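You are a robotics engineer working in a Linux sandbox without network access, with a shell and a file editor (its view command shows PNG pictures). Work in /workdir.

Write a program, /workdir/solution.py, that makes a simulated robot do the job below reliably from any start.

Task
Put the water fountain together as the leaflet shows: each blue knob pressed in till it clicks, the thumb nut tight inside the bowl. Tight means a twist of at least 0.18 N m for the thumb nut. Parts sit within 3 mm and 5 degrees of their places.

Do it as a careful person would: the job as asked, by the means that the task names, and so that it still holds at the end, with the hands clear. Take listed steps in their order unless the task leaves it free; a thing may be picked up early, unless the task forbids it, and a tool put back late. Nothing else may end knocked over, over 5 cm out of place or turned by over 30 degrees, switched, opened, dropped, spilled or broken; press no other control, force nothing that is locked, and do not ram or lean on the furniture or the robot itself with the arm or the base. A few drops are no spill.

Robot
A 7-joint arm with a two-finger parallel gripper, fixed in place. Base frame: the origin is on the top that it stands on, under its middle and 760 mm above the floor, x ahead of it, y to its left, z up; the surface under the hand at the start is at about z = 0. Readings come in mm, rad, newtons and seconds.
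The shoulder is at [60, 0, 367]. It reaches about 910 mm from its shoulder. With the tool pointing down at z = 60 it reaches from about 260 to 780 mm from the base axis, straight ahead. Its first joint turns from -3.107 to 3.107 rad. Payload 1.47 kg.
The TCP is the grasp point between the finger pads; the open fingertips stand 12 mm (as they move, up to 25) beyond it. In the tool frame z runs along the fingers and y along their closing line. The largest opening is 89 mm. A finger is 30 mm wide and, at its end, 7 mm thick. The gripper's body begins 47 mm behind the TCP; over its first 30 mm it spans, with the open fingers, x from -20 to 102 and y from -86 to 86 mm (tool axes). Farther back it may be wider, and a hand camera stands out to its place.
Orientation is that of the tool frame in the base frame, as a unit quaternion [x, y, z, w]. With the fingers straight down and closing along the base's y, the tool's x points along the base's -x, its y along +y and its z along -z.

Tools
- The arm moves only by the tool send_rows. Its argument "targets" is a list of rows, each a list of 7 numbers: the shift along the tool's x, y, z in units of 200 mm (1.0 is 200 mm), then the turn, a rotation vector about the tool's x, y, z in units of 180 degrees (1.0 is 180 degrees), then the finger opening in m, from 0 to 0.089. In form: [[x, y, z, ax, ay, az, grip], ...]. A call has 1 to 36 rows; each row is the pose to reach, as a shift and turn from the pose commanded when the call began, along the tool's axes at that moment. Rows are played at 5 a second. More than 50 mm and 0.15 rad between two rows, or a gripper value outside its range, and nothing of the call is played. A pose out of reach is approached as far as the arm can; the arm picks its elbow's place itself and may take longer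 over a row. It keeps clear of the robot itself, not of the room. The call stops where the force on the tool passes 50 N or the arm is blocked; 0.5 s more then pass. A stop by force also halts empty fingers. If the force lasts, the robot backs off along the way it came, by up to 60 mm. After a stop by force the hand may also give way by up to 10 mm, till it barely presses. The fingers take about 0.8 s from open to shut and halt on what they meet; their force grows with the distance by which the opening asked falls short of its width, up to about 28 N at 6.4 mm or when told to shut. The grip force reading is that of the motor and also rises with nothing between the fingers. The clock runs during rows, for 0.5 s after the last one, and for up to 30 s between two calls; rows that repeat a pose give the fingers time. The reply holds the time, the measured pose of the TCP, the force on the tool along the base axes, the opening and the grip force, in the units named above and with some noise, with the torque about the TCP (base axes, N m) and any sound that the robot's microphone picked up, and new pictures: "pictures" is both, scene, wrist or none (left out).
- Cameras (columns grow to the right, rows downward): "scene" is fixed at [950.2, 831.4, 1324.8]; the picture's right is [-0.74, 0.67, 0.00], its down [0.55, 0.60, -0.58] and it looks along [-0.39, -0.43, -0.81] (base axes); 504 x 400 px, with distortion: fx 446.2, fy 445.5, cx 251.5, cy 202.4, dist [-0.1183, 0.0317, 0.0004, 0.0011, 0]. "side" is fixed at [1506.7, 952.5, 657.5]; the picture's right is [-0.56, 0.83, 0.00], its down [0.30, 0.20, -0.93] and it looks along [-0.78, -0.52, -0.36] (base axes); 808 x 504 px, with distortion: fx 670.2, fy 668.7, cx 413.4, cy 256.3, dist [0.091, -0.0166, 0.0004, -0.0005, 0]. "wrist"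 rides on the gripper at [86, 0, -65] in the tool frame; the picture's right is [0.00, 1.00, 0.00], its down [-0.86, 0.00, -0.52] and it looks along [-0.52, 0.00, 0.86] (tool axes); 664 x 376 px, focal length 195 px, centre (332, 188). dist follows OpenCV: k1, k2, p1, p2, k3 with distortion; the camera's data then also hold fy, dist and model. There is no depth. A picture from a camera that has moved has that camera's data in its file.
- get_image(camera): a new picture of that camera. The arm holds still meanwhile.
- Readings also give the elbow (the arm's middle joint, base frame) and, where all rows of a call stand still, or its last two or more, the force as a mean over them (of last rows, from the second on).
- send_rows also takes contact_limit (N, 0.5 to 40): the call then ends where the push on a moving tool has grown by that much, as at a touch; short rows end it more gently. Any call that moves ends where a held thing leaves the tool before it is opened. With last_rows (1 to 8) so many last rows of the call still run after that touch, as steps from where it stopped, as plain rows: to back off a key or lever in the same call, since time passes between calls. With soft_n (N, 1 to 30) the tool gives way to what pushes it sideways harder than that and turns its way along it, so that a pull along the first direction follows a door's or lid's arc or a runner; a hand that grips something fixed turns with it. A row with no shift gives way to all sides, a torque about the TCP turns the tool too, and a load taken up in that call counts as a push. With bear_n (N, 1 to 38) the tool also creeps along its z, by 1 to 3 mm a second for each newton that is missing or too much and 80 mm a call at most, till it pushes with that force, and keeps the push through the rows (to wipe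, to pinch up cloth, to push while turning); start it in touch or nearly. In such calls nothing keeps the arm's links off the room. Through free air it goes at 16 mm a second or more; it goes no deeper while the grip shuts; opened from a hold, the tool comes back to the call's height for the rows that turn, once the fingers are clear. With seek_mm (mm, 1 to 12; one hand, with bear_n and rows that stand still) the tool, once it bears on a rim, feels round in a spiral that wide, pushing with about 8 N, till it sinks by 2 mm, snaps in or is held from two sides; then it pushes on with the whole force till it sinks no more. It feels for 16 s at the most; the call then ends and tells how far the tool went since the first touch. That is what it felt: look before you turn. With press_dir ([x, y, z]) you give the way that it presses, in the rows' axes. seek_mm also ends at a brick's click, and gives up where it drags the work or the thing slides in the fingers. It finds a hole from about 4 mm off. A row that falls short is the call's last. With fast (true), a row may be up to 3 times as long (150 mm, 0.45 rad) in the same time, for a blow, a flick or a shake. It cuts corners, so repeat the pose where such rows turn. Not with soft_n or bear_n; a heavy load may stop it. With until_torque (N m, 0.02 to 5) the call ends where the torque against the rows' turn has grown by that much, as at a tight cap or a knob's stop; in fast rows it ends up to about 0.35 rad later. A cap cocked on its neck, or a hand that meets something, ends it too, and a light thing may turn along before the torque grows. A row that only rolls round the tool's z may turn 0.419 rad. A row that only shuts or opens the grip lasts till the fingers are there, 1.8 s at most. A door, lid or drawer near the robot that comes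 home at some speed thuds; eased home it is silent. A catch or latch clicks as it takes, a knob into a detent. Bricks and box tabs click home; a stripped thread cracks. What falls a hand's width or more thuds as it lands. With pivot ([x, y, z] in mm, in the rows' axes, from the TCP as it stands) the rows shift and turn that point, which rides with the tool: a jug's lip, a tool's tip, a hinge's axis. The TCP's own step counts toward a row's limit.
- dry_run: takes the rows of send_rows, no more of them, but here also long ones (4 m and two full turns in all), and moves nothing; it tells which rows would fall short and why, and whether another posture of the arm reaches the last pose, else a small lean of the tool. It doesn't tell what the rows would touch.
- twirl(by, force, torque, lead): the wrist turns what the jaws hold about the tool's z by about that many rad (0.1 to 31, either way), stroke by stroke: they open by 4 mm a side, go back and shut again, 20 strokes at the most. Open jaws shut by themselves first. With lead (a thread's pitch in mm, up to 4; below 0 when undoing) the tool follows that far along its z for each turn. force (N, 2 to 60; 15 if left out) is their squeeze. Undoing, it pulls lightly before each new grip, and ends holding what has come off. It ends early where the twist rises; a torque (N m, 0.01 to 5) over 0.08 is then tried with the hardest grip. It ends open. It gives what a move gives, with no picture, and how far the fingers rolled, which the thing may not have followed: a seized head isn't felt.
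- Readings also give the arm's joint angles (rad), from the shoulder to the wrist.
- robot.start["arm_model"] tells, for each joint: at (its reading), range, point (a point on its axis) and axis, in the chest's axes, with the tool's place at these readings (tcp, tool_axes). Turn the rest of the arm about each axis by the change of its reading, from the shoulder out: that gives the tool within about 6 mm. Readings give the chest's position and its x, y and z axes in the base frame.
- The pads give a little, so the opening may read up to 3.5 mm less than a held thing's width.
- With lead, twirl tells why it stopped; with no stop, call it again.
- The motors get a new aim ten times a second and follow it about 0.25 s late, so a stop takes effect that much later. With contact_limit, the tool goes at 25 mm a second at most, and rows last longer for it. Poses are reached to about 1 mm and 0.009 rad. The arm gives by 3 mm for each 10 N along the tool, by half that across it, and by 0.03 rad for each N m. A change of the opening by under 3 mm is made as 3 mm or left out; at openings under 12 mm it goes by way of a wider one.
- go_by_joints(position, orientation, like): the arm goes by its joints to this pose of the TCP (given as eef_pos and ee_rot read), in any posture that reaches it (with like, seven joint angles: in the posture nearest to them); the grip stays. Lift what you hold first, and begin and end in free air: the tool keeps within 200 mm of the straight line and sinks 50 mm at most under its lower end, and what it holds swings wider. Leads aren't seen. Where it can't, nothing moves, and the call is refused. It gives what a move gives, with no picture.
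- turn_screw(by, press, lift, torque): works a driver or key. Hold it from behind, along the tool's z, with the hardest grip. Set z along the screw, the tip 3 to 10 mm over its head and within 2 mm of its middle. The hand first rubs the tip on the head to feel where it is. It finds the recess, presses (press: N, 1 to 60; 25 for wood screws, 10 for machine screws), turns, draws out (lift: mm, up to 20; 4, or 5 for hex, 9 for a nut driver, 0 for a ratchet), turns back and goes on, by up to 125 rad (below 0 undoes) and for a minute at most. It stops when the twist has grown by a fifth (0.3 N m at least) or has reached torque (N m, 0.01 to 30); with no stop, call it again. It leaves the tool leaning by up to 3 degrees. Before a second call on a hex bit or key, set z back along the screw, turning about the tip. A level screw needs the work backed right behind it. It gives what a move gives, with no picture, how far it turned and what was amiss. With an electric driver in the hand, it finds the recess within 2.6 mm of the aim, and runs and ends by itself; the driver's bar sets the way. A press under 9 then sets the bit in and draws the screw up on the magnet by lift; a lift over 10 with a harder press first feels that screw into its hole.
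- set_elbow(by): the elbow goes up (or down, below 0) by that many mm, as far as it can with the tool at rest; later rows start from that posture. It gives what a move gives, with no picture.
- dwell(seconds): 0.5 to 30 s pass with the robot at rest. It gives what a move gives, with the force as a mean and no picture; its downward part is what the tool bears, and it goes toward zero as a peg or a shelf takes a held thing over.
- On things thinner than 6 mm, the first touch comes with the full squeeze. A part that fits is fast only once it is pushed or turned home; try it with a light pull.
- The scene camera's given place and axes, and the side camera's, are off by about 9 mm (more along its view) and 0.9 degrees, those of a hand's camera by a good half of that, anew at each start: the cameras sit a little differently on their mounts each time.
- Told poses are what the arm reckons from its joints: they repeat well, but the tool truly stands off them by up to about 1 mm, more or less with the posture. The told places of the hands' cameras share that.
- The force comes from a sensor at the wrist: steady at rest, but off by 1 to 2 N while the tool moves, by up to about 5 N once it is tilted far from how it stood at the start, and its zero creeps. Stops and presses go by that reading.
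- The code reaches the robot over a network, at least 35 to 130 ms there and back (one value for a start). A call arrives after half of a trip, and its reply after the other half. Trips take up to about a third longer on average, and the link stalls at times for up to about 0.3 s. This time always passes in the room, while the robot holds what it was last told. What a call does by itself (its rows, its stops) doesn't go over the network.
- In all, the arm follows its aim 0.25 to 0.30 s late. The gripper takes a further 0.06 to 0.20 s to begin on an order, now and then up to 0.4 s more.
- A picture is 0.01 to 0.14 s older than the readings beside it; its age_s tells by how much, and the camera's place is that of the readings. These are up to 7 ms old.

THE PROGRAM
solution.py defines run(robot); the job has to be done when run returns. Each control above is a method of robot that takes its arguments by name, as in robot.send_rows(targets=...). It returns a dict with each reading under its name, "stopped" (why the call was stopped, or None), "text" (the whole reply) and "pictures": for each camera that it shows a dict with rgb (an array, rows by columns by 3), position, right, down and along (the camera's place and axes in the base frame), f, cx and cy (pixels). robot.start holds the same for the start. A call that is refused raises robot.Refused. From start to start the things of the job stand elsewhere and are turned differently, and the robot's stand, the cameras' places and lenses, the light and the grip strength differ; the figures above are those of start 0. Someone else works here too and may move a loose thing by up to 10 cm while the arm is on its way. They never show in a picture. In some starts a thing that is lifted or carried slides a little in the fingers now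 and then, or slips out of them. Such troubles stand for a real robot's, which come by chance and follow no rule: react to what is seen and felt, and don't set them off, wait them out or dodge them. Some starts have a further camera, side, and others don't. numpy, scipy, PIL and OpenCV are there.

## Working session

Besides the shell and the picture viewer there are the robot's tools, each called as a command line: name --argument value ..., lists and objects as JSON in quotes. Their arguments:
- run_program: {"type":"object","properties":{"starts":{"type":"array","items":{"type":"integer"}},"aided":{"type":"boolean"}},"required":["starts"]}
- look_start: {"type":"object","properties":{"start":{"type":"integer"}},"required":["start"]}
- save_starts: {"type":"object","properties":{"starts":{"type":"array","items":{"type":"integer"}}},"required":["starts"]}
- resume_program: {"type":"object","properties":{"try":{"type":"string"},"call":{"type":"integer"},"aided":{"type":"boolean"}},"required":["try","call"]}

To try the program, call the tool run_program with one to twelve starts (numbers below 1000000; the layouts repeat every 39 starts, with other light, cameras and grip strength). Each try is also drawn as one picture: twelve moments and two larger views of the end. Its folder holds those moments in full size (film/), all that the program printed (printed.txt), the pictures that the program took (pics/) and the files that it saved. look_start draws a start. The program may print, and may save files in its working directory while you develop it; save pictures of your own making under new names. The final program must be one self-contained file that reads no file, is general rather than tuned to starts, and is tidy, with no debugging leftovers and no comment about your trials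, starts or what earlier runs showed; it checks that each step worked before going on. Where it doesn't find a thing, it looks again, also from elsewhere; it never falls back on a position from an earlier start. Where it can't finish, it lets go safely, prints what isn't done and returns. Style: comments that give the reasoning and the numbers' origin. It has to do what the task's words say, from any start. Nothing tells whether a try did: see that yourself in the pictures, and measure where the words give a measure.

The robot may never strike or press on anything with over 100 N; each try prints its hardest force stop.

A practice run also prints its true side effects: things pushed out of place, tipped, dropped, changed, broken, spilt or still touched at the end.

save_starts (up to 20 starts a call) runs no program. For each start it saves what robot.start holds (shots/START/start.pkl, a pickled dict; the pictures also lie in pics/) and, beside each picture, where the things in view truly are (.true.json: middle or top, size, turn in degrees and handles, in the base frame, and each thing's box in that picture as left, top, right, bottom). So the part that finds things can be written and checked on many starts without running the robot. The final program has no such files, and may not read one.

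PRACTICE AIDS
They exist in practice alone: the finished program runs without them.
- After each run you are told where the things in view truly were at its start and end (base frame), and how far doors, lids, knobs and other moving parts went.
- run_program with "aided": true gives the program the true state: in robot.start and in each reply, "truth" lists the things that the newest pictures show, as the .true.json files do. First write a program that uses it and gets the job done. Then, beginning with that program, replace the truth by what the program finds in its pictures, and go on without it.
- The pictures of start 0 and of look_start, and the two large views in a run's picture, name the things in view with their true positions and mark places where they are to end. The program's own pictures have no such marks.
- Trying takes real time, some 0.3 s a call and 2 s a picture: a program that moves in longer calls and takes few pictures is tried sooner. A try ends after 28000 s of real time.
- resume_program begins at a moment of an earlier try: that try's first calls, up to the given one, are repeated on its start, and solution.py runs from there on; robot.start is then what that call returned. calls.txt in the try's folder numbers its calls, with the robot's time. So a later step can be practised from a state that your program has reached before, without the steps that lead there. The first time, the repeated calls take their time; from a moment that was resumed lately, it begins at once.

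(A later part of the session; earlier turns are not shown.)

```bash
cd /workdir; wc -l src/*.py; ls runs | tail -20; ls tools dev
```

```text
   90 src/0_head.py
  108 src/1_shapes.py
  193 src/2_arm.py
  273 src/3_see.py
  197 src/4_find.py
  103 src/5_grasp.py
  301 src/6_bench.py
  294 src/7_job.py
 1559 total
024_start215
024_start216
025_start234
025_start237
025_start240
025_start241
025_start242
025_start249
026_start235
026_start250
026_start251
026_start252
026_start253
026_start255
027_start264
027_start265
027_start266
027_start267
027_start268
027_start274
dev:
__pycache__
base0.py
cal0.py
exp_survey.py
inject.py
kin0.py
log.py
ref_mount.pkl
sol.py
worlds.pkl

tools:
build.py
crop.py
data.py
ds.py
fin.py
foot.py
kv.py
lay.py
mis.py
mont.py
nut.py
ph.py
pr.py
prof.py
seq.py
slips.py
st.py
stops.py
sub.py
tr.py
```

```bash
cd /workdir; cat src/0_head.py src/1_shapes.py src/2_arm.py
```

```text
"""Puts the water fountain together in the leaflet's order.

Lengths are in mm and angles in degrees, but for the joints (rad). A pose is a 4x4 matrix in
the base frame, where the table top is z = 0. A part's own frame has its origin in the middle
of its underside and z up, as the part sits in the finished fountain.
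"""
import collections
import copy
import itertools
import re

import cv2
import numpy as np
from scipy.spatial.transform import Rotation


class Trouble(Exception):
    """A step did not work out; the text says how."""


# ---------------------------------------------------------------------------------- poses

UP = np.array([0.0, 0.0, 1.0])


def shift(*xyz):
    pose = np.eye(4)
    pose[:3, 3] = np.hstack(xyz)
    return pose


def turn(axis, degrees):
    pose = np.eye(4)
    pose[:3, :3] = Rotation.from_euler(axis, degrees, degrees=True).as_matrix()
    return pose


def nudge(amounts):
    """The pose for a shift and a rotation vector."""
    pose = shift(amounts[:3])
    pose[:3, :3] = Rotation.from_rotvec(amounts[3:], degrees=True).as_matrix()
    return pose


def inverse(pose):
    return np.linalg.inv(pose)


def carry(pose, points):
    """Points given in the frame of a pose (or of each of many), in the outer frame."""
    return points @ np.swapaxes(pose[..., :3, :3], -1, -2) + pose[..., None, :3, 3]


def unit(vectors):
    return vectors / np.maximum(np.linalg.norm(vectors, axis=-1, keepdims=True), 1e-9)


def bearing(vector):
    return np.degrees(np.arctan2(vector[1], vector[0]))


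def heading(yaw):
    return turn("z", yaw)[:3, 0]


def upright(pose):
    return pose[2, 2] > 0.8


def lies(pose):
    return abs(pose[2, 2]) < 0.5


def alike(a, b, distance, degrees):
    """Whether two poses differ by less than a distance and an angle."""
    return apart(a, b) < distance and (a[:3, :3].T @ b[:3, :3]).trace() > 1 + 2 * np.cos(np.radians(degrees))


def apart(a, b):
    return np.linalg.norm(a[:3, 3] - b[:3, 3])


def raised(pose, height):
    return shift(0, 0, height) @ pose


def pointing_down(place, yaw, tilt=0.0):
    """A tool pose with the camera's side towards yaw and the fingers leaning that way by tilt."""
    return shift(place) @ turn("z", yaw) @ turn("x", 180) @ turn("y", tilt)


# --------------------------------------------------------------------------------- shapes

# Rings (radius, bottom, top, inner radius) that enclose each round part, measured from pictures.
ROUND = {
    "foot": [(72, 0, 21, 0), (34, 21, 34, 0), (19, 34, 115, 0), (10, 115, 136, 0), (4.5, 136, 160, 0)],
    "cross": [(20, 16, 38, 0)],
    "knob": [(4.5, 0, 12, 0), (7.5, 12, 16, 0), (11.3, 16, 34, 0)],
    "washer": [(21, 0, 8, 0)],
    "bowl": [(44, 0, 4.5, 0), (56, 4.5, 20, 42), (62, 20, 42, 52), (64, 42, 75, 59)],
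    "nut": [(17, 0, 4, 0), (9.5, 4, 29, 0), (14.5, 29, 49, 0)],
    "sieve": [(58, 0, 3, 0), (66, 3, 18, 52), (8, 3, 32, 0)],
    "lid": [(66, 0, 14, 0), (56, 14, 28, 0), (38, 28, 42, 0), (11.5, 42, 65, 0)],
}
SOCKET_REACH = 92.0                     # from the cross's middle to each of its sockets
SOCKETS = [turn("z", 90 * k) @ shift(SOCKET_REACH, 0, 0) for k in range(4)]
HOLDER_SIZE, HOLE_PITCH = np.array([210.0, 44.0, 20.0]), 55.0
LEAFLET_WIDTH, LEAFLET_LENGTH, LEAFLET_LEAN = 420.0, 295.0, 25.0
SHOULDER = np.array([60.0, 0.0])        # the first joint's axis
WIDE_OPEN = 89.0


# A solid is the pose into its frame, its half sizes and, for a ring, its wall's mean radius.
def ring(pose, radius, bottom, top, inner=0):
    mean = (radius + inner) / 2 if inner else 0
    return inverse(pose @ shift(0, 0, (bottom + top) / 2)), np.array([radius - mean, (top - bottom) / 2]), mean


def box(pose, low, high):
    low, high = np.array(low, float), np.array(high, float)
    return inverse(pose @ shift((low + high) / 2)), (high - low) / 2, 0


# The robot's own column, the plate under it with the 12 mm that it keeps off that, and its pole.
COLUMN = ring(shift(SHOULDER, 0), 80, 0, 430)
STAND = [COLUMN, box(np.eye(4), (-162, -142, 48), (150, 234, 114)), ring(shift(-115, 165, 0), 30, 0, 1100)]


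def solids(kind, pose):
    """The boxes and rings that enclose a thing."""
    if kind == "holder":
        return [box(pose, HOLDER_SIZE * [-.5, -.5, 0], HOLDER_SIZE * [.5, .5, 1])]
    if kind == "leaflet":               # its frame: middle of the lower edge, y to the back
        board = pose @ turn("x", -LEAFLET_LEAN)
        return [box(board, (-LEAFLET_WIDTH / 2, -5, -30), (LEAFLET_WIDTH / 2, 90, LEAFLET_LENGTH))]
    found = [ring(pose, *size) for size in ROUND[kind]]
    if kind == "cross":
        for socket in SOCKETS:
            found += [ring(pose @ socket, 10.5, 16, 38), ring(pose @ socket, 5, 0, 16),
                      box(pose @ socket, (-SOCKET_REACH, -4.5, 14), (0, 4.5, 36))]
    return found


def skin(kind):
    """Balls (x, y, z, radius) over a part's surface, to test its clearance while it is held."""
    around = np.radians(np.arange(0, 360, 22.5))
    balls = [(radius * np.cos(a), radius * np.sin(a), z, 0)
             for radius, bottom, top, _ in ROUND[kind] for z in (bottom, top) for a in around]
    if kind == "cross":
        for socket in SOCKETS:
            x, y = socket[:2, 3]
            balls += [(x * part, y * part, 26, 10) for part in (.4, .6, .8, 1)] + [(x, y, 5, 5)]
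    return np.array(balls)


def fingertip(opening):
    """How far the fingertips stand beyond the TCP: they swing on links 55 long (12 to 25)."""
    return np.sqrt(55.0 ** 2 - (opening / 2 - 9) ** 2) - 30


def hand(opening):
    """Balls (x, y, z, radius) that make up the hand, in the tool frame."""
    tip, balls = fingertip(opening), []
    # A finger is 30 wide; its thickness grows with the distance from its end.
    for back, thick in ((0, 7), (6, 7), (12, 11), (18, 11), (25, 11), (32, 11), (38, 11),
                        (46, 22), (54, 33), (61, 42), (73, 45), (85, 45)):
        across = np.linspace(-15, 15, 6 if back < 40 else 3)
        balls += [(x, side * (opening / 2 + y), tip - back, 0)
                  for x in across for side in (-1, 1) for y in (0, thick)]
    balls += [(0, y, -67, 21) for y in (-32, -16, 0, 16, 32)]                  # body
    balls += [(0, y, z, 38) for y in (-16, 16) for z in (-105, -135)]
    balls += [(90, y, -74, 24) for y in (-6, 6)]                               # camera
    balls += [(70, 0, -100, 18), (50, 0, -120, 18), (-45, 0, -85, 24), (-45, 0, -107, 24)]
    balls += [(0, 0, z, 47) for z in (-170, -205, -240, -270)]                 # wrist
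    return np.array(balls, float)


def gaps(points, radii, obstacles, table=True):
    """For each set of balls (n, k, 3), its least distance from the obstacles and the table."""
    least = (points[..., 2] - radii).min(-1) if table else np.full(len(points), np.inf)
    low = points.min(1) - radii.max() - 60
    high = points.max(1) + radii.max() + 60
    for into, half, mean in obstacles:
        middle, reach = -into[:3, :3].T @ into[:3, 3], np.linalg.norm(half) + mean
        near = np.flatnonzero(((low < middle + reach) & (high > middle - reach)).all(1))
        local = carry(into, points[near])
        if len(half) == 2:
            local = np.stack([np.hypot(local[..., 0], local[..., 1]) - mean, local[..., 2]], -1)
        out = np.abs(local) - half
        distance = np.linalg.norm(np.maximum(out, 0), axis=-1) + np.minimum(out.max(-1), 0)
        least[near] = np.minimum(least[near], (distance - radii).min(-1))
    return least


def clearance(poses, balls, obstacles, table=True):
    """The least gap at each tool pose, for balls that ride with the tool."""
    return gaps(carry(np.array(poses), balls[:, :3]), balls[:, 3], obstacles, table)


# ------------------------------------------------------------------------------------ arm

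class Kinematics:
    """The arm's model from robot.start, for many postures at once."""

    def __init__(self, start):
        model, chest = start["arm_model"], np.array(start["chest position"])
        self.rest = np.array(model["at"])
        self.low, self.high = np.array(model["range"]).T
        self.points = np.array(model["point"]) + chest
        self.axes = unit(np.array(model["axis"]))
        self.crosses = np.array([np.cross(np.eye(3), axis) for axis in self.axes])
        self.tool = shift(np.array(model["tcp"]) + chest)
        self.tool[:3, :3] = Rotation.from_matrix(np.array(model["tool_axes"]).T).as_matrix()

    def forward(self, joints):
        """Tool poses, and the points and axes of the joints."""
        angles = (np.atleast_2d(joints) - self.rest)[:, :, None, None]
        link, points, axes = np.tile(np.eye(4), (len(angles), 1, 1)), [], []
        for i, (point, axis, cross) in enumerate(zip(self.points, self.axes, self.crosses)):
            points.append(link[:, :3, :3] @ point + link[:, :3, 3])
            axes.append(link[:, :3, :3] @ axis)
            link[:, :3, :3] = link[:, :3, :3] @ (np.eye(3) + np.sin(angles[:, i]) * cross
                                                 + (1 - np.cos(angles[:, i])) * (cross @ cross))
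            link[:, :3, 3] = points[-1] - link[:, :3, :3] @ point
        return link @ self.tool, np.stack(points, 1), np.stack(axes, 1)

    def solve(self, goals, joints, steps=30, pull=0.0):
        """Damped least squares from the given joints; pull draws the elbow up on the way.

        Returns the joints and whether they reach the goal within their ranges.
        """
        joints = np.array(np.atleast_2d(joints), float)
        for step in range(steps):
            poses, points, axes = self.forward(joints)
            # 300 mm, the length of a link, count as much as 1 rad.
            miss = np.hstack([(goals[:, :3, 3] - poses[:, :3, 3]) / 300, Rotation.from_matrix(
                goals[:, :3, :3] @ poses[:, :3, :3].transpose(0, 2, 1)).as_rotvec()])
            across = np.concatenate([np.cross(axes, poses[:, None, :3, 3] - points) / 300, axes], 2)
            jacobian = across.transpose(0, 2, 1)
            wish = np.zeros_like(joints)
            if step < steps - 6:
                wish[:, 2] = -pull * joints[:, 2]
            rest = miss[..., None] - jacobian @ wish[..., None]
            change = (across @ np.linalg.solve(jacobian @ across + 2e-4 * np.eye(6), rest))[..., 0]
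            change += wish
            joints += change / np.maximum(1, np.abs(change).max(1, keepdims=True) / 0.4)
            joints[:, ::2] = (joints[:, ::2] + np.pi) % (2 * np.pi) - np.pi
            joints[:, 1::2] = np.clip(joints[:, 1::2], self.low[1::2], self.high[1::2])
        inside = ((joints > self.low + 0.05) & (joints < self.high - 0.05)).all(1)
        return joints, inside & (np.linalg.norm(miss, axis=1) < 0.003)

    def postures(self, goals):
        """For each goal the easiest posture, elbow up, and its cost (inf: out of reach)."""
        goals = np.repeat(np.array(goals), 3, 0)
        joints = np.tile([0, 0, 0, 2.2, 0, 1.0, 0], (len(goals), 1))
        wrists = goals[:, :3, 3] - 250 * goals[:, :3, 2]
        joints[:, 0] = np.arctan2(wrists[:, 1] - SHOULDER[1], wrists[:, 0] - SHOULDER[0])
        joints[:, 4] = np.tile([-1.3, 0, 1.3], len(goals) // 3)
        joints, reached = self.solve(goals, joints, 36, pull=0.3)
        # Rows need room to either side of every joint, and a wrist that is not stretched out.
        room = np.minimum(joints - self.low, self.high - joints)
        cost = (joints ** 2 @ [0.02, 0, 1, 0, 0.15, 0, 0.06]
                + 15 * (np.maximum(0.45 - room, 0) ** 2).sum(1)
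                + 2 * np.maximum(0.4 - joints[:, 5], 0) + 3 * np.maximum(1.1 - joints[:, 3], 0))
        cost = np.where(reached, cost, np.inf).reshape(-1, 3)
        return joints.reshape(-1, 3, 7)[np.arange(len(cost)), cost.argmin(1)], cost.min(1)

    def link_gaps(self, joints, obstacles):
        """The least gap of the elbow and the forearm; off its column the robot keeps by itself."""
        obstacles = [solid for solid in obstacles if solid is not COLUMN]
        points = self.forward(joints)[1]
        along = np.linspace(0, 1, 6)[:, None]
        line = points[:, 3:4] * (1 - along) + points[:, 5:6] * along
        return gaps(line, np.array([85.0, 85, 80, 70, 65, 60]), obstacles)


class Arm:
    """Moves the tool and keeps the newest readings."""

    def __init__(self, robot):
        self.robot, self.model = robot, Kinematics(robot.start)
        self.holding, self.clicked = 0.0, False         # the width of what is held; whether it has clicked
        self.read(robot.start)
        self.grip = self.width

    def read(self, reply, aim=None):
        """Takes in a reply. The tool scatters by 0.4 mm round its aim, so moves count from that."""
        self.reply, self.stopped = reply, reply["stopped"]
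        self.pose = shift(reply["eef_pos"])
        self.pose[:3, :3] = Rotation.from_quat(reply["ee_rot"]).as_matrix()
        self.aim = self.pose if aim is None or self.stopped or apart(aim, self.pose) > 3 else aim
        self.joints, self.width = np.array(reply["joint angles"]), reply["width"]
        self.force = np.array(reply.get("mean force", reply["contact_force"]))
        self.clicked |= bool(re.search("heard.*(snap|click)", reply["text"]))
        if self.holding and (self.width < self.holding - 3 or "left the tool" in reply["text"]):
            self.holding = 0.0
            if not self.clicked:                # a knob may jump from the fingers as it snaps in
                raise Trouble("a part slipped out of the fingers")

    def send(self, steps, **options):
        """Plays rows, given as poses relative to the tool."""
        rows = [[*(step[:3, 3] / 200), *(Rotation.from_matrix(step[:3, :3]).as_rotvec() / np.pi),
                 self.grip / 1000] for step in steps]
        self.read(self.robot.send_rows(targets=np.array(rows).tolist(), **options),
                  None if "bear_n" in options else self.aim @ steps[-1])

    def line(self, goal, speed=150.0, **options):
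        """Goes straight to a pose (speed in mm/s); False if the tool is stopped or falls short."""
        step = inverse(self.aim) @ goal
        way, spin = step[:3, 3], Rotation.from_matrix(step[:3, :3]).as_rotvec(degrees=True)
        # Rows are played at 5 a second, 36 to a call, and may turn by 8.6 degrees each.
        count = int(max(np.linalg.norm(way) * 5 / speed, np.linalg.norm(spin) / 7)) + 1
        poses = [self.aim @ nudge(np.append(way, spin) * k / count) for k in range(1, count + 1)]
        for first in range(0, count, 36):
            self.send(inverse(self.aim) @ poses[first:first + 36], **options)
            if self.stopped:
                return False
        return apart(self.pose, goal) < 4

    def jaws(self, opening):
        self.grip, self.holding, self.clicked = min(opening, WIDE_OPEN), 0.0, False
        self.send([np.eye(4)] * 2)

    def press(self, newtons, **options):
        """Bears straight down with a force."""
        self.send([np.eye(4)] * 10, bear_n=newtons, press_dir=(-self.pose[2, :3]).tolist(), **options)

    def twirl(self, **options):
        """Turns what is between the fingers stroke by stroke; returns how far they rolled (rad)."""
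        self.holding = 0.0
        self.read(self.robot.twirl(**options))
        self.grip = self.width
        return self.reply["fingers rolled"]

    def twist(self):
        """The mean moment about the vertical: on a tight nut, single readings scatter by 0.1 N m."""
        moments = []
        for _ in range(6):
            self.send([np.eye(4)])
            moments.append(self.reply["moment"][2])
        return np.mean(moments)

    def route(self, goal, balls, obstacles):
        """A way up, across and down to the goal, as low as is clear: two corners, and postures."""
        last, cost = self.model.postures([goal])
        if not np.isfinite(cost[0]):
            raise Trouble("a place is out of the arm's reach")
        ends = np.array([self.aim, goal])
        # Pass things at 25 mm, but for the ends, which may lie nearer to something.
        end_gaps = np.minimum(clearance(ends, balls, obstacles) - 1, 25)
        best = None
        # Stretching the arm on the way swings the elbow clear of the pole behind it.
        for height, stretch in itertools.product(np.arange(min(ends[:, 2, 3]), 520, 30), (0, 0.3, 0.6)):
            tops = ends.copy()
            tops[:, 2, 3] = np.maximum(tops[:, 2, 3], height)
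            corners, reached = self.model.solve(tops, [self.joints, last[0]], 14)
            if not reached.all():
                continue
            middle = corners.mean(0) + stretch * np.array([0, 1, 0, -1, 0, 0, 0])
            across = np.vstack([np.linspace(corners[0], middle, 13), np.linspace(middle, corners[1], 13)[1:]])
            poses = self.model.forward(across)[0]
            from_ends = np.linalg.norm(poses[:, None, :3, 3] - ends[:, :3, 3], axis=2)
            needed = np.minimum((end_gaps + 0.3 * from_ends).min(1), 25)
            spare = min((clearance(poses, balls, obstacles) - needed).min(),
                        self.model.link_gaps(across, obstacles).min())
            if best is None or spare > best[0] + 1:
                # Legs of up to 0.9 rad keep the robot's own way close to the one checked here.
                swing = np.abs(corners[1] - corners[0]).max()
                legs = 1 if swing < 0.9 and not stretch else 2 * int(swing / 1.8 + 1)
                best = spare, tops, across[24 // legs::24 // legs]
            if spare >= 0:
                break
        if best is None or best[0] < -15:
            raise Trouble("the arm has no clear way")
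        return best[1:]

    def travel(self, goal, balls, obstacles):
        """Goes to a pose in free air, in an easy posture; False if something stopped the arm."""
        tops, postures = self.route(goal, balls, obstacles)
        if apart(self.pose, tops[0]) > 3 and not self.line(tops[0]):
            return False
        for joints, pose in zip(postures, [*self.model.forward(postures)[0][:-1], tops[1]]):
            try:
                self.read(self.robot.go_by_joints(
                    position=pose[:3, 3].tolist(), like=joints.tolist(),
                    orientation=Rotation.from_matrix(pose[:3, :3]).as_quat().tolist()), pose)
            except self.robot.Refused:
                self.line(pose)
            if self.stopped:
                return False
        return apart(self.pose, goal) < 3 or self.line(goal)
```

```bash
cd /workdir; cat src/3_see.py src/4_find.py
```

```text
# ---------------------------------------------------------------------------------- sight

CAMERA_AT = np.array([86.0, 0.0, -65.0])        # in the tool frame


def looking_from(place, yaw, tilt=15.0):
    """The tool pose that puts the camera at a place. At this tilt it sees 28 degrees ahead."""
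    return pointing_down(place, yaw, tilt) @ shift(-CAMERA_AT)


def wood_colour(picture):
    """The table's colour in this light: the mean of the warmer, but not the warmest, pixels."""
    pixels = cv2.blur(picture["rgb"], (3, 3))[:220:3, ::3].reshape(-1, 3) + 1.0
    warmth = pixels[:, 0] / pixels[:, 2]
    low, high = np.percentile(warmth, [55, 90])
    wood = pixels[(warmth >= low) & (warmth <= high)].mean(0)
    return wood / wood.sum()


# Each level is 0 on wood and about 1 on its material. Measured (cool, rosy): steel, marble and
# glass (0.3, -0.1), blue (1.2, -0.3), brass (-0.4, 0.1), cork (-0.1, 0.1).
LEVELS = {"grey": lambda cool, rosy, dark: (cool - 2 * rosy) / 0.45,
          "blue": lambda cool, rosy, dark: (cool - 0.5) / 0.5,
          "brass": lambda cool, rosy, dark: (-cool - 0.08) / 0.22,
          "cork": lambda cool, rosy, dark: (rosy + 0.2 * np.minimum(cool, 0) - 0.01) / 0.06,
          "dark": lambda cool, rosy, dark: dark / 0.5}


class View:
    """One picture of the hand camera, with the places of the camera and the fingers."""

    def __init__(self, picture, tool, opening, wood, mount):
        self.told = shift(picture["position"])
        self.told[:3, :3] = Rotation.from_matrix(np.transpose(
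            [picture["right"], picture["down"], picture["along"]])).as_matrix()
        self.camera, self.tool, self.opening = self.told @ mount, tool, opening
        self.focal, self.middle = picture["f"], np.array([picture["cx"], picture["cy"]]) - 0.5
        rgb = cv2.GaussianBlur(picture["rgb"].astype(np.float32), (0, 0), 0.6)
        self.size = np.array(rgb.shape[1::-1])
        # Colours are taken against the wood's, which cancels the light's cast. The floor
        # under the brightness keeps the noise of dark pixels, as between the planks, small.
        self.light = rgb.sum(2) + 0.15 * np.percentile(rgb.sum(2), 70)
        red, green, blue = np.moveaxis(rgb / wood.astype(np.float32) / self.light[..., None], 2, 0)
        self.cool, shade = blue - (red + green) / 2, np.log(self.light)
        self.hues = self.cool, red - green, cv2.GaussianBlur(shade, (0, 0), 10) - shade
        self.shares, self.covered = {}, np.zeros(rgb.shape[:2], np.uint8)

    def past(self, covers):
        """This view without the pixels that some convex sets of points cover."""
        view = copy.copy(self)
        view.covered = self.covered.copy()
        for points in covers:
            points = points[(points - self.camera[:3, 3]) @ self.camera[:3, 2] > 10]
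            if len(points) > 2:
                corners = cv2.convexHull(self.project(points).round().astype(np.int32))
                cv2.fillConvexPoly(view.covered, corners, 1)
        return view

    def level(self, colour, pixels):
        return LEVELS[colour](*(sample(hue, pixels) for hue in self.hues))

    def share(self, colour, blur, pixels):
        """How much of each pixel's neighbourhood has this colour, from 0 to 1."""
        if (colour, blur) not in self.shares:   # kept as bytes, to save memory
            share = cv2.GaussianBlur(np.clip(LEVELS[colour](*self.hues), 0, 1), (0, 0), blur)
            self.shares[colour, blur] = cv2.convertScaleAbs(share, alpha=255)
        return sample(self.shares[colour, blur], pixels) / np.float32(255)

    def project(self, points):
        local = (points - self.camera[:3, 3]) @ self.camera[:3, :3]
        return local[..., :2] / np.maximum(local[..., 2:], 1) * self.focal + self.middle

    def shows(self, points):
        """Which points lie in the picture, not covered and not behind the hand."""
        pixels = self.project(points)
        column, row = np.moveaxis(np.clip(pixels + 0.5, 0, self.size - 1).astype(int), -1, 0)
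        seen = ((pixels > 3) & (pixels < self.size - 4)).all(-1) & (self.covered[row, column] == 0)
        seen &= (points - self.camera[:3, 3]) @ self.camera[:3, 2] > 20
        eye = (self.camera[:3, 3] - self.tool[:3, 3]) @ self.tool[:3, :3]
        rays = (points - self.camera[:3, 3]) @ self.tool[:3, :3]
        for x in np.linspace(-16, 16, 7):       # where each ray passes through the fingers' width
            part = (x - eye[0]) / np.minimum(rays[..., 0], -1e-6)
            aside = np.abs(eye[1] + part * rays[..., 1]) - self.opening / 2
            back = fingertip(self.opening) - eye[2] - part * rays[..., 2]
            thick = np.interp(back, [8, 12, 34, 55], [9, 13, 14, 45])
            seen &= (part > 1) | (back < -2) | ((back < 48) & ((aside < -1.5) | (aside > thick)))
        return seen

    def steepness(self, points):
        return -unit(points - self.camera[:3, 3])[..., 2]


def sample(image, pixels):
    """An image's values at an (n, m, 2) array of places."""
    return cv2.remap(image, pixels.astype(np.float32), None, cv2.INTER_LINEAR,
                     borderMode=cv2.BORDER_REPLICATE)


def table_grid(step, height=0.0):
    """Points over the part of the table that the arm works on."""
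    x, y = np.meshgrid(np.arange(-80, 780, step), np.arange(-700, 860, step), indexing="ij")
    return np.dstack([x, y, np.full(x.shape, height)]).astype(float)


def calibrate(views):
    """Finds how the camera truly sits on the hand, which is up to about 10 mm off the told.

    Laid onto the table, all pictures must show the planks and their grain in the same places.
    That takes pictures from two heights and with the hand turned both ways.
    """
    mount, bare = np.eye(4), []
    for view in views:
        other = (np.abs(cv2.medianBlur(view.cool, 5) - 0.03) > 0.17).astype(np.uint8)
        other = cv2.dilate(cv2.morphologyEx(other, cv2.MORPH_OPEN, np.ones((5, 5))), np.ones((13, 13)))
        bare.append(1 - other.astype(np.float32))
    for step, blur in [(6, 1.7)] * 4 + [(4, 1.2)] * 6 + [(2.5, 1.0)] * 6:
        grid, shades, weights, effects = table_grid(step), [], [], []
        grid = grid[grid[:, 0, 0] > 160][:, np.abs(grid[0, :, 1] - 100) < 520]
        for view, wood in zip(views, bare):
            view.camera = view.told @ mount
            pixels, rays = view.project(grid), grid - view.camera[:3, 3]
            smooth = cv2.GaussianBlur(view.light, (0, 0), 0.5 * step * view.focal / view.camera[2, 3])
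            flat = sample(smooth, pixels)
            shade = cv2.GaussianBlur(flat, (0, 0), blur) / cv2.GaussianBlur(flat, (0, 0), 3 * blur)
            usable = view.shows(grid) & (view.steepness(grid) > 0.6) & (sample(wood, pixels) > 0.99)
            by_x, by_y = np.gradient(shade, step)
            slope = np.dstack([by_x, by_y, -(by_x * rays[..., 0] + by_y * rays[..., 1]) / rays[..., 2]])
            axes = view.camera[:3, :3]
            effect = -np.dstack([slope @ axes, np.radians(np.cross(rays, slope) @ axes)])
            weights.append(cv2.erode(usable.astype(np.float32), np.ones((7, 7))))
            effects.append(effect[weights[-1] > 0])
            shades.append(shade)
        shades, weights = np.array(shades), np.array(weights)
        for _ in range(2):                      # the second time, what disagrees counts less
            misfit = shades - (weights * shades).sum(0) / (weights.sum(0) + 1e-6)
            weights = weights / (1 + (misfit / 0.14) ** 2)
        # Least squares on how each picture's shade changes with the mount against the mean one.
        means, stiffness, pull = np.zeros((*grid.shape[:2], 6)), 1e-4 * np.eye(6), 0
        for weight, effect in zip(weights / (weights.sum(0) + 1e-6), effects):
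            means[weight > 0] += weight[weight > 0, None] * effect
        for weight, effect, off in zip(weights, effects, misfit):
            used = weight > 0
            weighted = (effect - means[used]).T * weight[used]
            stiffness, pull = stiffness + weighted @ (effect - means[used]), pull + weighted @ off[used]
        mount = mount @ nudge(-1.3 * np.linalg.solve(stiffness, pull))
    for view in views:
        view.camera = view.told @ mount
    return mount


def lathe(*profile, at=np.eye(4)):
    """Corner points of a convex turned piece, from its (radius, height) pairs."""
    around = np.radians(np.arange(0, 360, 6))
    return carry(at, np.array([(r * np.cos(a), r * np.sin(a), z) for r, z in profile for a in around]))


def block(half_x, half_y, bottom, top, at=np.eye(4)):
    return carry(at, np.array(list(itertools.product((-half_x, half_x), (-half_y, half_y), (bottom, top)))))


def outline(pieces, pose, view):
    """Visible points on the outlines of convex pieces: colour, place, pixel, outward normal."""
    drawn = []
    for colour, corners in pieces:
        points = carry(pose, corners)
        pixels = view.project(points)
        order = cv2.convexHull(pixels.astype(np.float32), returnPoints=False)[:, 0]
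        loop = np.append(order, order[0])
        sides = np.diff(pixels[loop], axis=0)
        normals = unit(sides[:, ::-1] * [1, -1])
        run = np.append(0, np.cumsum(np.linalg.norm(sides, axis=1)))
        count = int(np.clip(run[-1] / 2.5, 12, 110))
        at = (np.arange(count) + 0.5) * run[-1] / count
        places = np.stack([np.interp(at, run, points[loop, k]) for k in range(3)], 1)
        drawn.append((colour, np.linalg.norm(points.mean(0) - view.camera[:3, 3]), pixels[order],
                      normals, places, normals[np.searchsorted(run, at).clip(1, len(order)) - 1]))
    found = []
    for piece in drawn:
        colour, distance, _, _, places, outward = piece
        pixels, keep = view.project(places), view.shows(places)
        for other in drawn:
            if other is not piece and (other[0] == colour or other[1] < distance):
                beyond = (pixels + outward) @ other[3].T - (other[2] * other[3]).sum(1)
                keep &= beyond.max(1) > 0
        if colour and keep.any():
            found.append((colour, places[keep], pixels[keep], outward[keep]))
    return found


class Edges:
    """A part's outline points of one colour in one view, and how they move with the part."""

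    def __init__(self, view, colour, outlines, frame):
        self.view, self.colour = view, colour
        places, self.pixels, self.outward = (
            np.vstack([found[k] for found in outlines if found[0] == colour]) for k in (1, 2, 3))
        axes = frame[:3, :3].T
        moves = [np.broadcast_to(axis, places.shape) for axis in axes]
        moves += [np.radians(np.cross(axis, places - frame[:3, 3])) for axis in axes]
        self.rates = (view.project(places + 0.01 * np.array(moves)) - self.pixels) / 0.01

    def contrast(self, trials, blur):
        """For each trial move, how much more of the colour lies inside than outside."""
        pixels, aside = self.pixels + np.tensordot(trials, self.rates, 1), self.outward * (1.5 * blur + 0.5)
        inside, outside = (self.view.share(self.colour, blur, pixels + way * aside) for way in (-1, 1))
        return (inside - outside).sum(1)

    def offsets(self, reach):
        """How far out the picture's edge lies from each point (pixels), and its strength."""
        steps = np.arange(-reach, reach + 0.01, 0.25)
        pixels = self.pixels[:, None] + steps[:, None] * self.outward[:, None]
        inside, outside = (self.view.level(self.colour, pixels + way * self.outward[:, None])
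                           for way in (-0.75, 0.75))
        drop = np.maximum(inside - outside, 0)
        peak = np.maximum(drop - 0.6 * drop.max(1, keepdims=True), 0) + 1e-9
        return peak @ steps / peak.sum(1), np.minimum(drop.max(1) / 0.4, 1)


def edges_of(pieces, pose, views, frame):
    found = []
    for view in views:
        outlines = outline(pieces, pose, view)
        found += [Edges(view, colour, outlines, frame) for colour in sorted({o[0] for o in outlines})]
    return found


def match(edges, trials, blur):
    """The mean contrast at each trial move, about 0.5 to 1 for a part that is there.

    Each colour counts alike, so that a small piece can tell similar parts apart.
    """
    groups = [[e for e in edges if e.colour == colour] for colour in sorted({e.colour for e in edges})]
    scores = [sum(e.contrast(trials, blur) for e in group) / (sum(len(e.pixels) for e in group) + 4)
              for group in groups]
    return np.mean(scores, 0) if scores else np.zeros(len(trials))


def likeness(pieces, pose, views, blur=0.7):
    return match(edges_of(pieces, pose, views, pose), np.zeros((1, 6)), blur)[0]


TRIALS = np.vstack([np.zeros(6), np.random.default_rng(0).uniform(-1, 1, (3000, 6))])


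def fit(pieces, pose, views, frame, spans, polish=True):
    """Moves a pose until the pieces' outlines lie on the pictures' edges; returns it and its match.

    It may shift along and turn about the frame's axes, by about the six spans (mm, degrees).
    """
    spans, moved = np.array(spans, float), np.zeros(6)
    trials = TRIALS[:int(min(len(TRIALS), 8 ** np.count_nonzero(spans)))] * spans

    def current():
        return frame @ nudge(moved) @ inverse(frame) @ pose

    def edges():
        return edges_of(pieces, current(), views, frame @ shift(moved[:3]))

    for scale, blur in ((1, 2.0), (0.35, 1.0)):
        moved += scale * trials[match(edges(), scale * trials, blur).argmax()]
    for reach in (3, 2.5, 2, 2) if polish else ():
        # Least squares across the edges. The spans hold what the pictures leave open.
        stiffness = np.diag(4 / np.maximum(spans, 1e-4) ** 2)
        pull = -stiffness @ moved
        for group in edges():
            offset, strength = group.offsets(reach)
            across = (group.rates * group.outward).sum(-1)
            weighted = across * strength / (1 + (offset / (0.4 * reach)) ** 2)
            stiffness, pull = stiffness + weighted @ across.T, pull + weighted @ offset
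        moved += np.linalg.solve(stiffness, pull)
    return current(), likeness(pieces, current(), views)


# ----------------------------------------------------------------------- what parts look like

def rod(start, end, radius):
    """Corner points of a round bar in the x-z plane."""
    return np.vstack([lathe((radius, 0), at=shift(x, 0, z) @ turn("y", 90))[::6] for x, z in (start, end)])


# Convex pieces and their colours, measured from close pictures. A piece with no colour only
# hides what is behind it. The sides of steel parts mirror the wood, so only their tops count.
RIM = [("grey", lathe((72, 0), (72, 17), (69, 20)))]
LOOKS = {
    "foot": RIM + [("", lathe((14, 30), (14, 110))), ("", lathe((18, 110), (18, 114.5))),
                   ("brass", block(6.8, 6.8, 114.5, 136)), ("brass", lathe((4, 136), (4, 159), (3, 160)))],
    "cross": [("grey", lathe((20, 32), (20, 36.5), (18.5, 38)))] + [
        ("grey", carry(socket @ shift(-SOCKET_REACH, 0, 0), piece)) for socket in SOCKETS for piece in (
            rod((20, 26.5), (50, 31.5), 3.7), rod((50, 31.5), (82, 26.5), 3.7),
            lathe((10.3, 36), (9.5, 38), at=shift(SOCKET_REACH, 0, 0)))],
    "knob": [("blue", lathe((9.5, 16), (11.3, 18.5), (11.3, 31), (8.5, 34))),
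             ("brass", lathe((7.5, 12), (7.5, 16))), ("brass", lathe((3.5, 0), (4.5, 1), (4.5, 12)))],
    "washer": [("cork", lathe((21, 0), (21, 8))), ("dark", lathe((4.8, 8)))],
    "bowl": [("grey", lathe((64, 62), (64, 75)))],      # under its band it is as clear as air
    "nut": [("brass", lathe((17, 0), (17, 4))), ("brass", lathe((9.5, 4), (9.5, 29))),
            ("brass", lathe((12, 29), (14.5, 31.5), (14.5, 47), (12.5, 49)))],
    "sieve": [("grey", lathe((66, 16), (66, 18)))],
    "lid": [("grey", lathe((66, 6), (60, 18), (48, 30), (30, 40), (12, 44))),
            ("blue", lathe((9, 45), (11.5, 50), (11.5, 59), (9, 63), (4, 65)))],
    "holder": [("cork", block(105, 22, 0, 20))] + [
        ("dark", block(5.2, 5.2, 20, 20.1, shift(x * HOLE_PITCH, 0, 0))) for x in (-1.5, -0.5, 0.5, 1.5)],
    "leaflet": [("grey", block(LEAFLET_WIDTH / 2, 1, 0, LEAFLET_LENGTH, turn("x", -LEAFLET_LEAN)))],
}

# The round patch by which each part is first noticed: its colour, height in the part and radius.
MARKS = {"foot": ("grey", 18, 72), "cross": ("grey", 37, 20), "knob": ("blue", 25, 11),
         "washer": ("cork", 7, 21), "bowl": ("grey", 70, 64), "nut": ("brass", 25, 17),
         "sieve": ("grey", 17, 66), "lid": ("blue", 56, 11)}


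def lying(kind, height, slope=0.0):
    """A part on its side, with its mark over the origin and its top towards +x."""
    return shift(0, 0, height) @ turn("y", 90 + slope) @ shift(0, 0, -MARKS[kind][1])


def on_its_head(kind):
    return shift(0, 0, ROUND[kind][-1][2]) @ turn("x", 180)


# The ways in which a part can rest on a level, and the turn after which each looks the same.
RESTS = {kind: [(np.eye(4), 0)] for kind in MARKS}
RESTS["cross"] = [(np.eye(4), 90)]
RESTS["knob"] = [(lying("knob", 11.3), 360), (on_its_head("knob"), 0)]
RESTS["nut"] = [(lying("nut", 15.5, 3), 360), (np.eye(4), 0), (on_its_head("nut"), 0)]
IN_HOLDER = (shift(0, 0, 8), 0)         # a knob with its stem in one of the holes


def looks(kind, pose):
    """The pieces to look for; the head of an upright knob hides the rest of it."""
    return LOOKS[kind][:1] if kind == "knob" and upright(pose) else LOOKS[kind]


def mark_of(kind, pose):
    return (pose @ shift(0, 0, MARKS[kind][1] if kind in MARKS else 0))[:3, 3]


def plan_view(views, colour, height, step):
    """The share of a colour at each place of a level, the steepest view counting the most."""
    grid = table_grid(step, height)
    total, weights = 0, 1e-3
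    for view in views:
        weight = view.shows(grid) * np.maximum(view.steepness(grid), 0) ** 4
        total = total + weight * view.share(colour, 0.7, view.project(grid))
        weights = weights + weight
    return (total / weights).astype(np.float32)


def peaks(scores, step, spacing, count):
    """The best places of a map made on table_grid, at least spacing apart."""
    grid, scores, found = table_grid(step)[..., :2], scores.copy(), []
    for _ in range(count):
        best = np.unravel_index(scores.argmax(), scores.shape)
        if scores[best] < 0.15:
            break
        found.append(grid[best].copy())
        scores[np.linalg.norm(grid - grid[best], axis=2) < spacing] = 0
    return found


def patch_scores(plan, inner, outer):
    """How much more of a colour lies within one mask than within another, at each place."""
    return cv2.filter2D(plan, -1, inner / inner.sum() - outer / outer.sum())


def best_rest(kind, place, views, rests, known=np.eye(4)):
    """The pose and match of a part whose mark is within 8 mm of the place, however it rests.

    Of the yaws at which it looks the same, it gets the one nearest to a known pose's.
    """
    tries, first = [], bearing(known[:3, 0] if upright(known) else known[:3, 2])
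    for rest, period in rests:
        for yaw in first + np.arange(-period / 2, period / 2 or 1, 22.5):
            pose = shift(place, 0) @ turn("z", yaw) @ rest
            spans = (8, 8, 0, 0, 0, 14 if period else 0)
            tries.append(fit(looks(kind, pose), pose, views, shift(place, 0), spans, polish=False) + (period,))
    pose, _, period = max(tries, key=lambda found: found[1])
    for spans in ((3, 3, 0, 0, 0, 10 if period else 0), (2, 2, 0, 0, 0, 8 if period else 0)):
        pose, score = fit(looks(kind, pose), pose, views, shift(mark_of(kind, pose)), spans)
    return pose, score


def true_rest(pose, views):
    """A knob lies level on its head, or else tipped by 20 degrees with its stem's end on the table."""
    frame = shift(mark_of("knob", pose)) @ turn("z", bearing(pose[:3, 2]))
    level = inverse(frame) @ pose
    found = frame @ shift(0, 0, 0.7) @ turn("y", -10) @ level
    for spans in ((3, 3, 1, 0, 14, 8), (2, 2, 1, 0, 10, 5)):
        found = fit(LOOKS["knob"], found, views, frame, spans)[0]
    print(" pitch", round(np.degrees(np.arcsin(found[2, 2]))), np.round((mark_of("knob", found) - frame[:3, 3]) @ frame[:3, :3], 1))      # DEBUG
    # The fit gives up to 7 degrees for a level one and 9 or more for a tipped one; between them
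    # lies a compromise, whose error the socket forgives.
    tipped = np.interp(np.degrees(np.arcsin(found[2, 2])), [4, 12], [0, 1])
    return frame @ nudge(tipped * np.array([1, 0, 1.5, 0, -20, 0])) @ level


def gauge(kind, pose, views):
    """How far over a pose a part is seen to be (from -6 to 30 mm), and its match there."""
    pieces, rises = looks(kind, pose), np.arange(-6, 30, 1.5)
    scores = [likeness(pieces, raised(pose, rise), views, 1.2) for rise in rises]
    found, score = fit(pieces, raised(pose, rises[np.argmax(scores)]), views, pose, (3, 3, 3, 0, 0, 0))
    return found[2, 3] - pose[2, 3], score


def steepest(views, place):
    """The two views that look down on a place best; at a slant the table's sheen looks grey."""
    point = np.array([place])
    seeing = [view for view in views if view.shows(point)[0]]
    return sorted(seeing, key=lambda view: (view.camera[2, 3] - place[2]) / view.steepness(point)[0] ** 4)[:2]


def likely_places(kind, views, count, floor=0.0, middle=(0, 0), reach=np.inf):
    """Where on a level, within reach of a middle, a part's mark may be; the likeliest first."""
    colour, _, radius = MARKS[kind]
    height, step = floor + mark_of(kind, RESTS[kind][0][0])[2], 3
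    x, y = np.mgrid[-33:34, -33:34] * step
    across, plan = np.hypot(x, y), plan_view(views, colour, height, step)
    masks = [(across <= radius, (across > radius + 3) & (across < radius + 14))]
    if kind == "cross":                 # its hub alone is too like any grey corner
        asides = [np.abs(np.dstack([x, y]) @ turn("z", yaw)[:2, :2]).min(2) for yaw in range(0, 90, 5)]
        masks = [((aside < 5) & (across < 98), (np.abs(aside - 16) < 4) & (across < 98)) for aside in asides]
    scores = np.max([patch_scores(plan, inner, outer) for inner, outer in masks], 0)
    scores[np.linalg.norm(table_grid(step)[..., :2] - middle, axis=2) > reach] = 0
    return [np.append(place, height) for place in peaks(scores, step, max(radius, 20), count)]


def search_long(kind, views):
    """The pose and match of the holder, by its row of holes, or of the leaflet, by its lower edge."""
    step = 3 if kind == "holder" else 8
    plan = plan_view(views, *(("dark", 20) if kind == "holder" else ("grey", 0)), step)
    x, y = np.mgrid[-36:37, -36:37] * step
    tries = []
    for yaw in range(0, 180 if kind == "holder" else 360, 3):
        along, back = np.moveaxis(np.dstack([x, y]) @ turn("z", yaw)[:2, :2], 2, 0)
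        if kind == "holder":
            inner = (np.abs(np.abs(np.abs(along) - HOLE_PITCH) - HOLE_PITCH / 2) < 5) & (np.abs(back) < 5)
            outer = (np.abs(along) < 100) & (np.abs(back) < 5) & ~inner
        else:
            inner = (np.abs(along) < LEAFLET_WIDTH / 2) & (back > 0) & (back < 40)
            outer = (np.abs(along) < LEAFLET_WIDTH / 2 + 30) & (back > -30) & (back < 30) & ~inner
        scores = patch_scores(plan, inner, outer)
        tries += [(scores.max(), yaw, place) for place in peaks(scores, step, 0, 1)]
    found = [(None, 0.0)]
    for _, yaw, place in sorted(tries, key=lambda one: -one[0])[:3]:
        # A knob in the holder or a knot in the table may put its row of holes off by one.
        for along in (0, -HOLE_PITCH, HOLE_PITCH) if kind == "holder" else [0]:
            frame = shift(place, 0) @ turn("z", yaw) @ shift(along, 0, 0)
            seeing = steepest(views, np.append(place, 0)) if kind == "holder" else views
            found.append(fit(LOOKS[kind], frame, seeing, frame, (2 * step, 2 * step, 0, 0, 0, 3)))
    return max(found, key=lambda one: one[1])


def spigot_yaw(place, views):
    """How the foot's square spigot is turned, from the edges of its top as seen from above."""
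    x, y = np.mgrid[-40:41, -40:41] * 0.3
    grid, total = np.dstack([x + place[0], y + place[1], np.full(x.shape, 136.0)]), 0
    for view in views:
        by_x, by_y = np.gradient(cv2.GaussianBlur(sample(view.cool, view.project(grid)), (0, 0), 1.5))
        slopes = (by_x + 1j * by_y)[np.abs(np.hypot(x, y) - 8) < 2.5]
        # Four times their angle is the same for all four sides.
        total += (slopes ** 4 / (np.abs(slopes) ** 2 + 1e-12)).sum()
    return np.degrees(np.angle(total)) / 4


def hulls(kind, pose):
    """Convex sets of points that cover a thing in a picture; the flat holder hides nothing."""
    pieces = [lathe((radius, bottom), (radius, top)) for radius, bottom, top, _ in ROUND.get(kind, [])]
    if kind in ("cross", "leaflet"):
        pieces += [corners for _, corners in LOOKS[kind]]
    return [carry(pose, corners) for corners in pieces]
```

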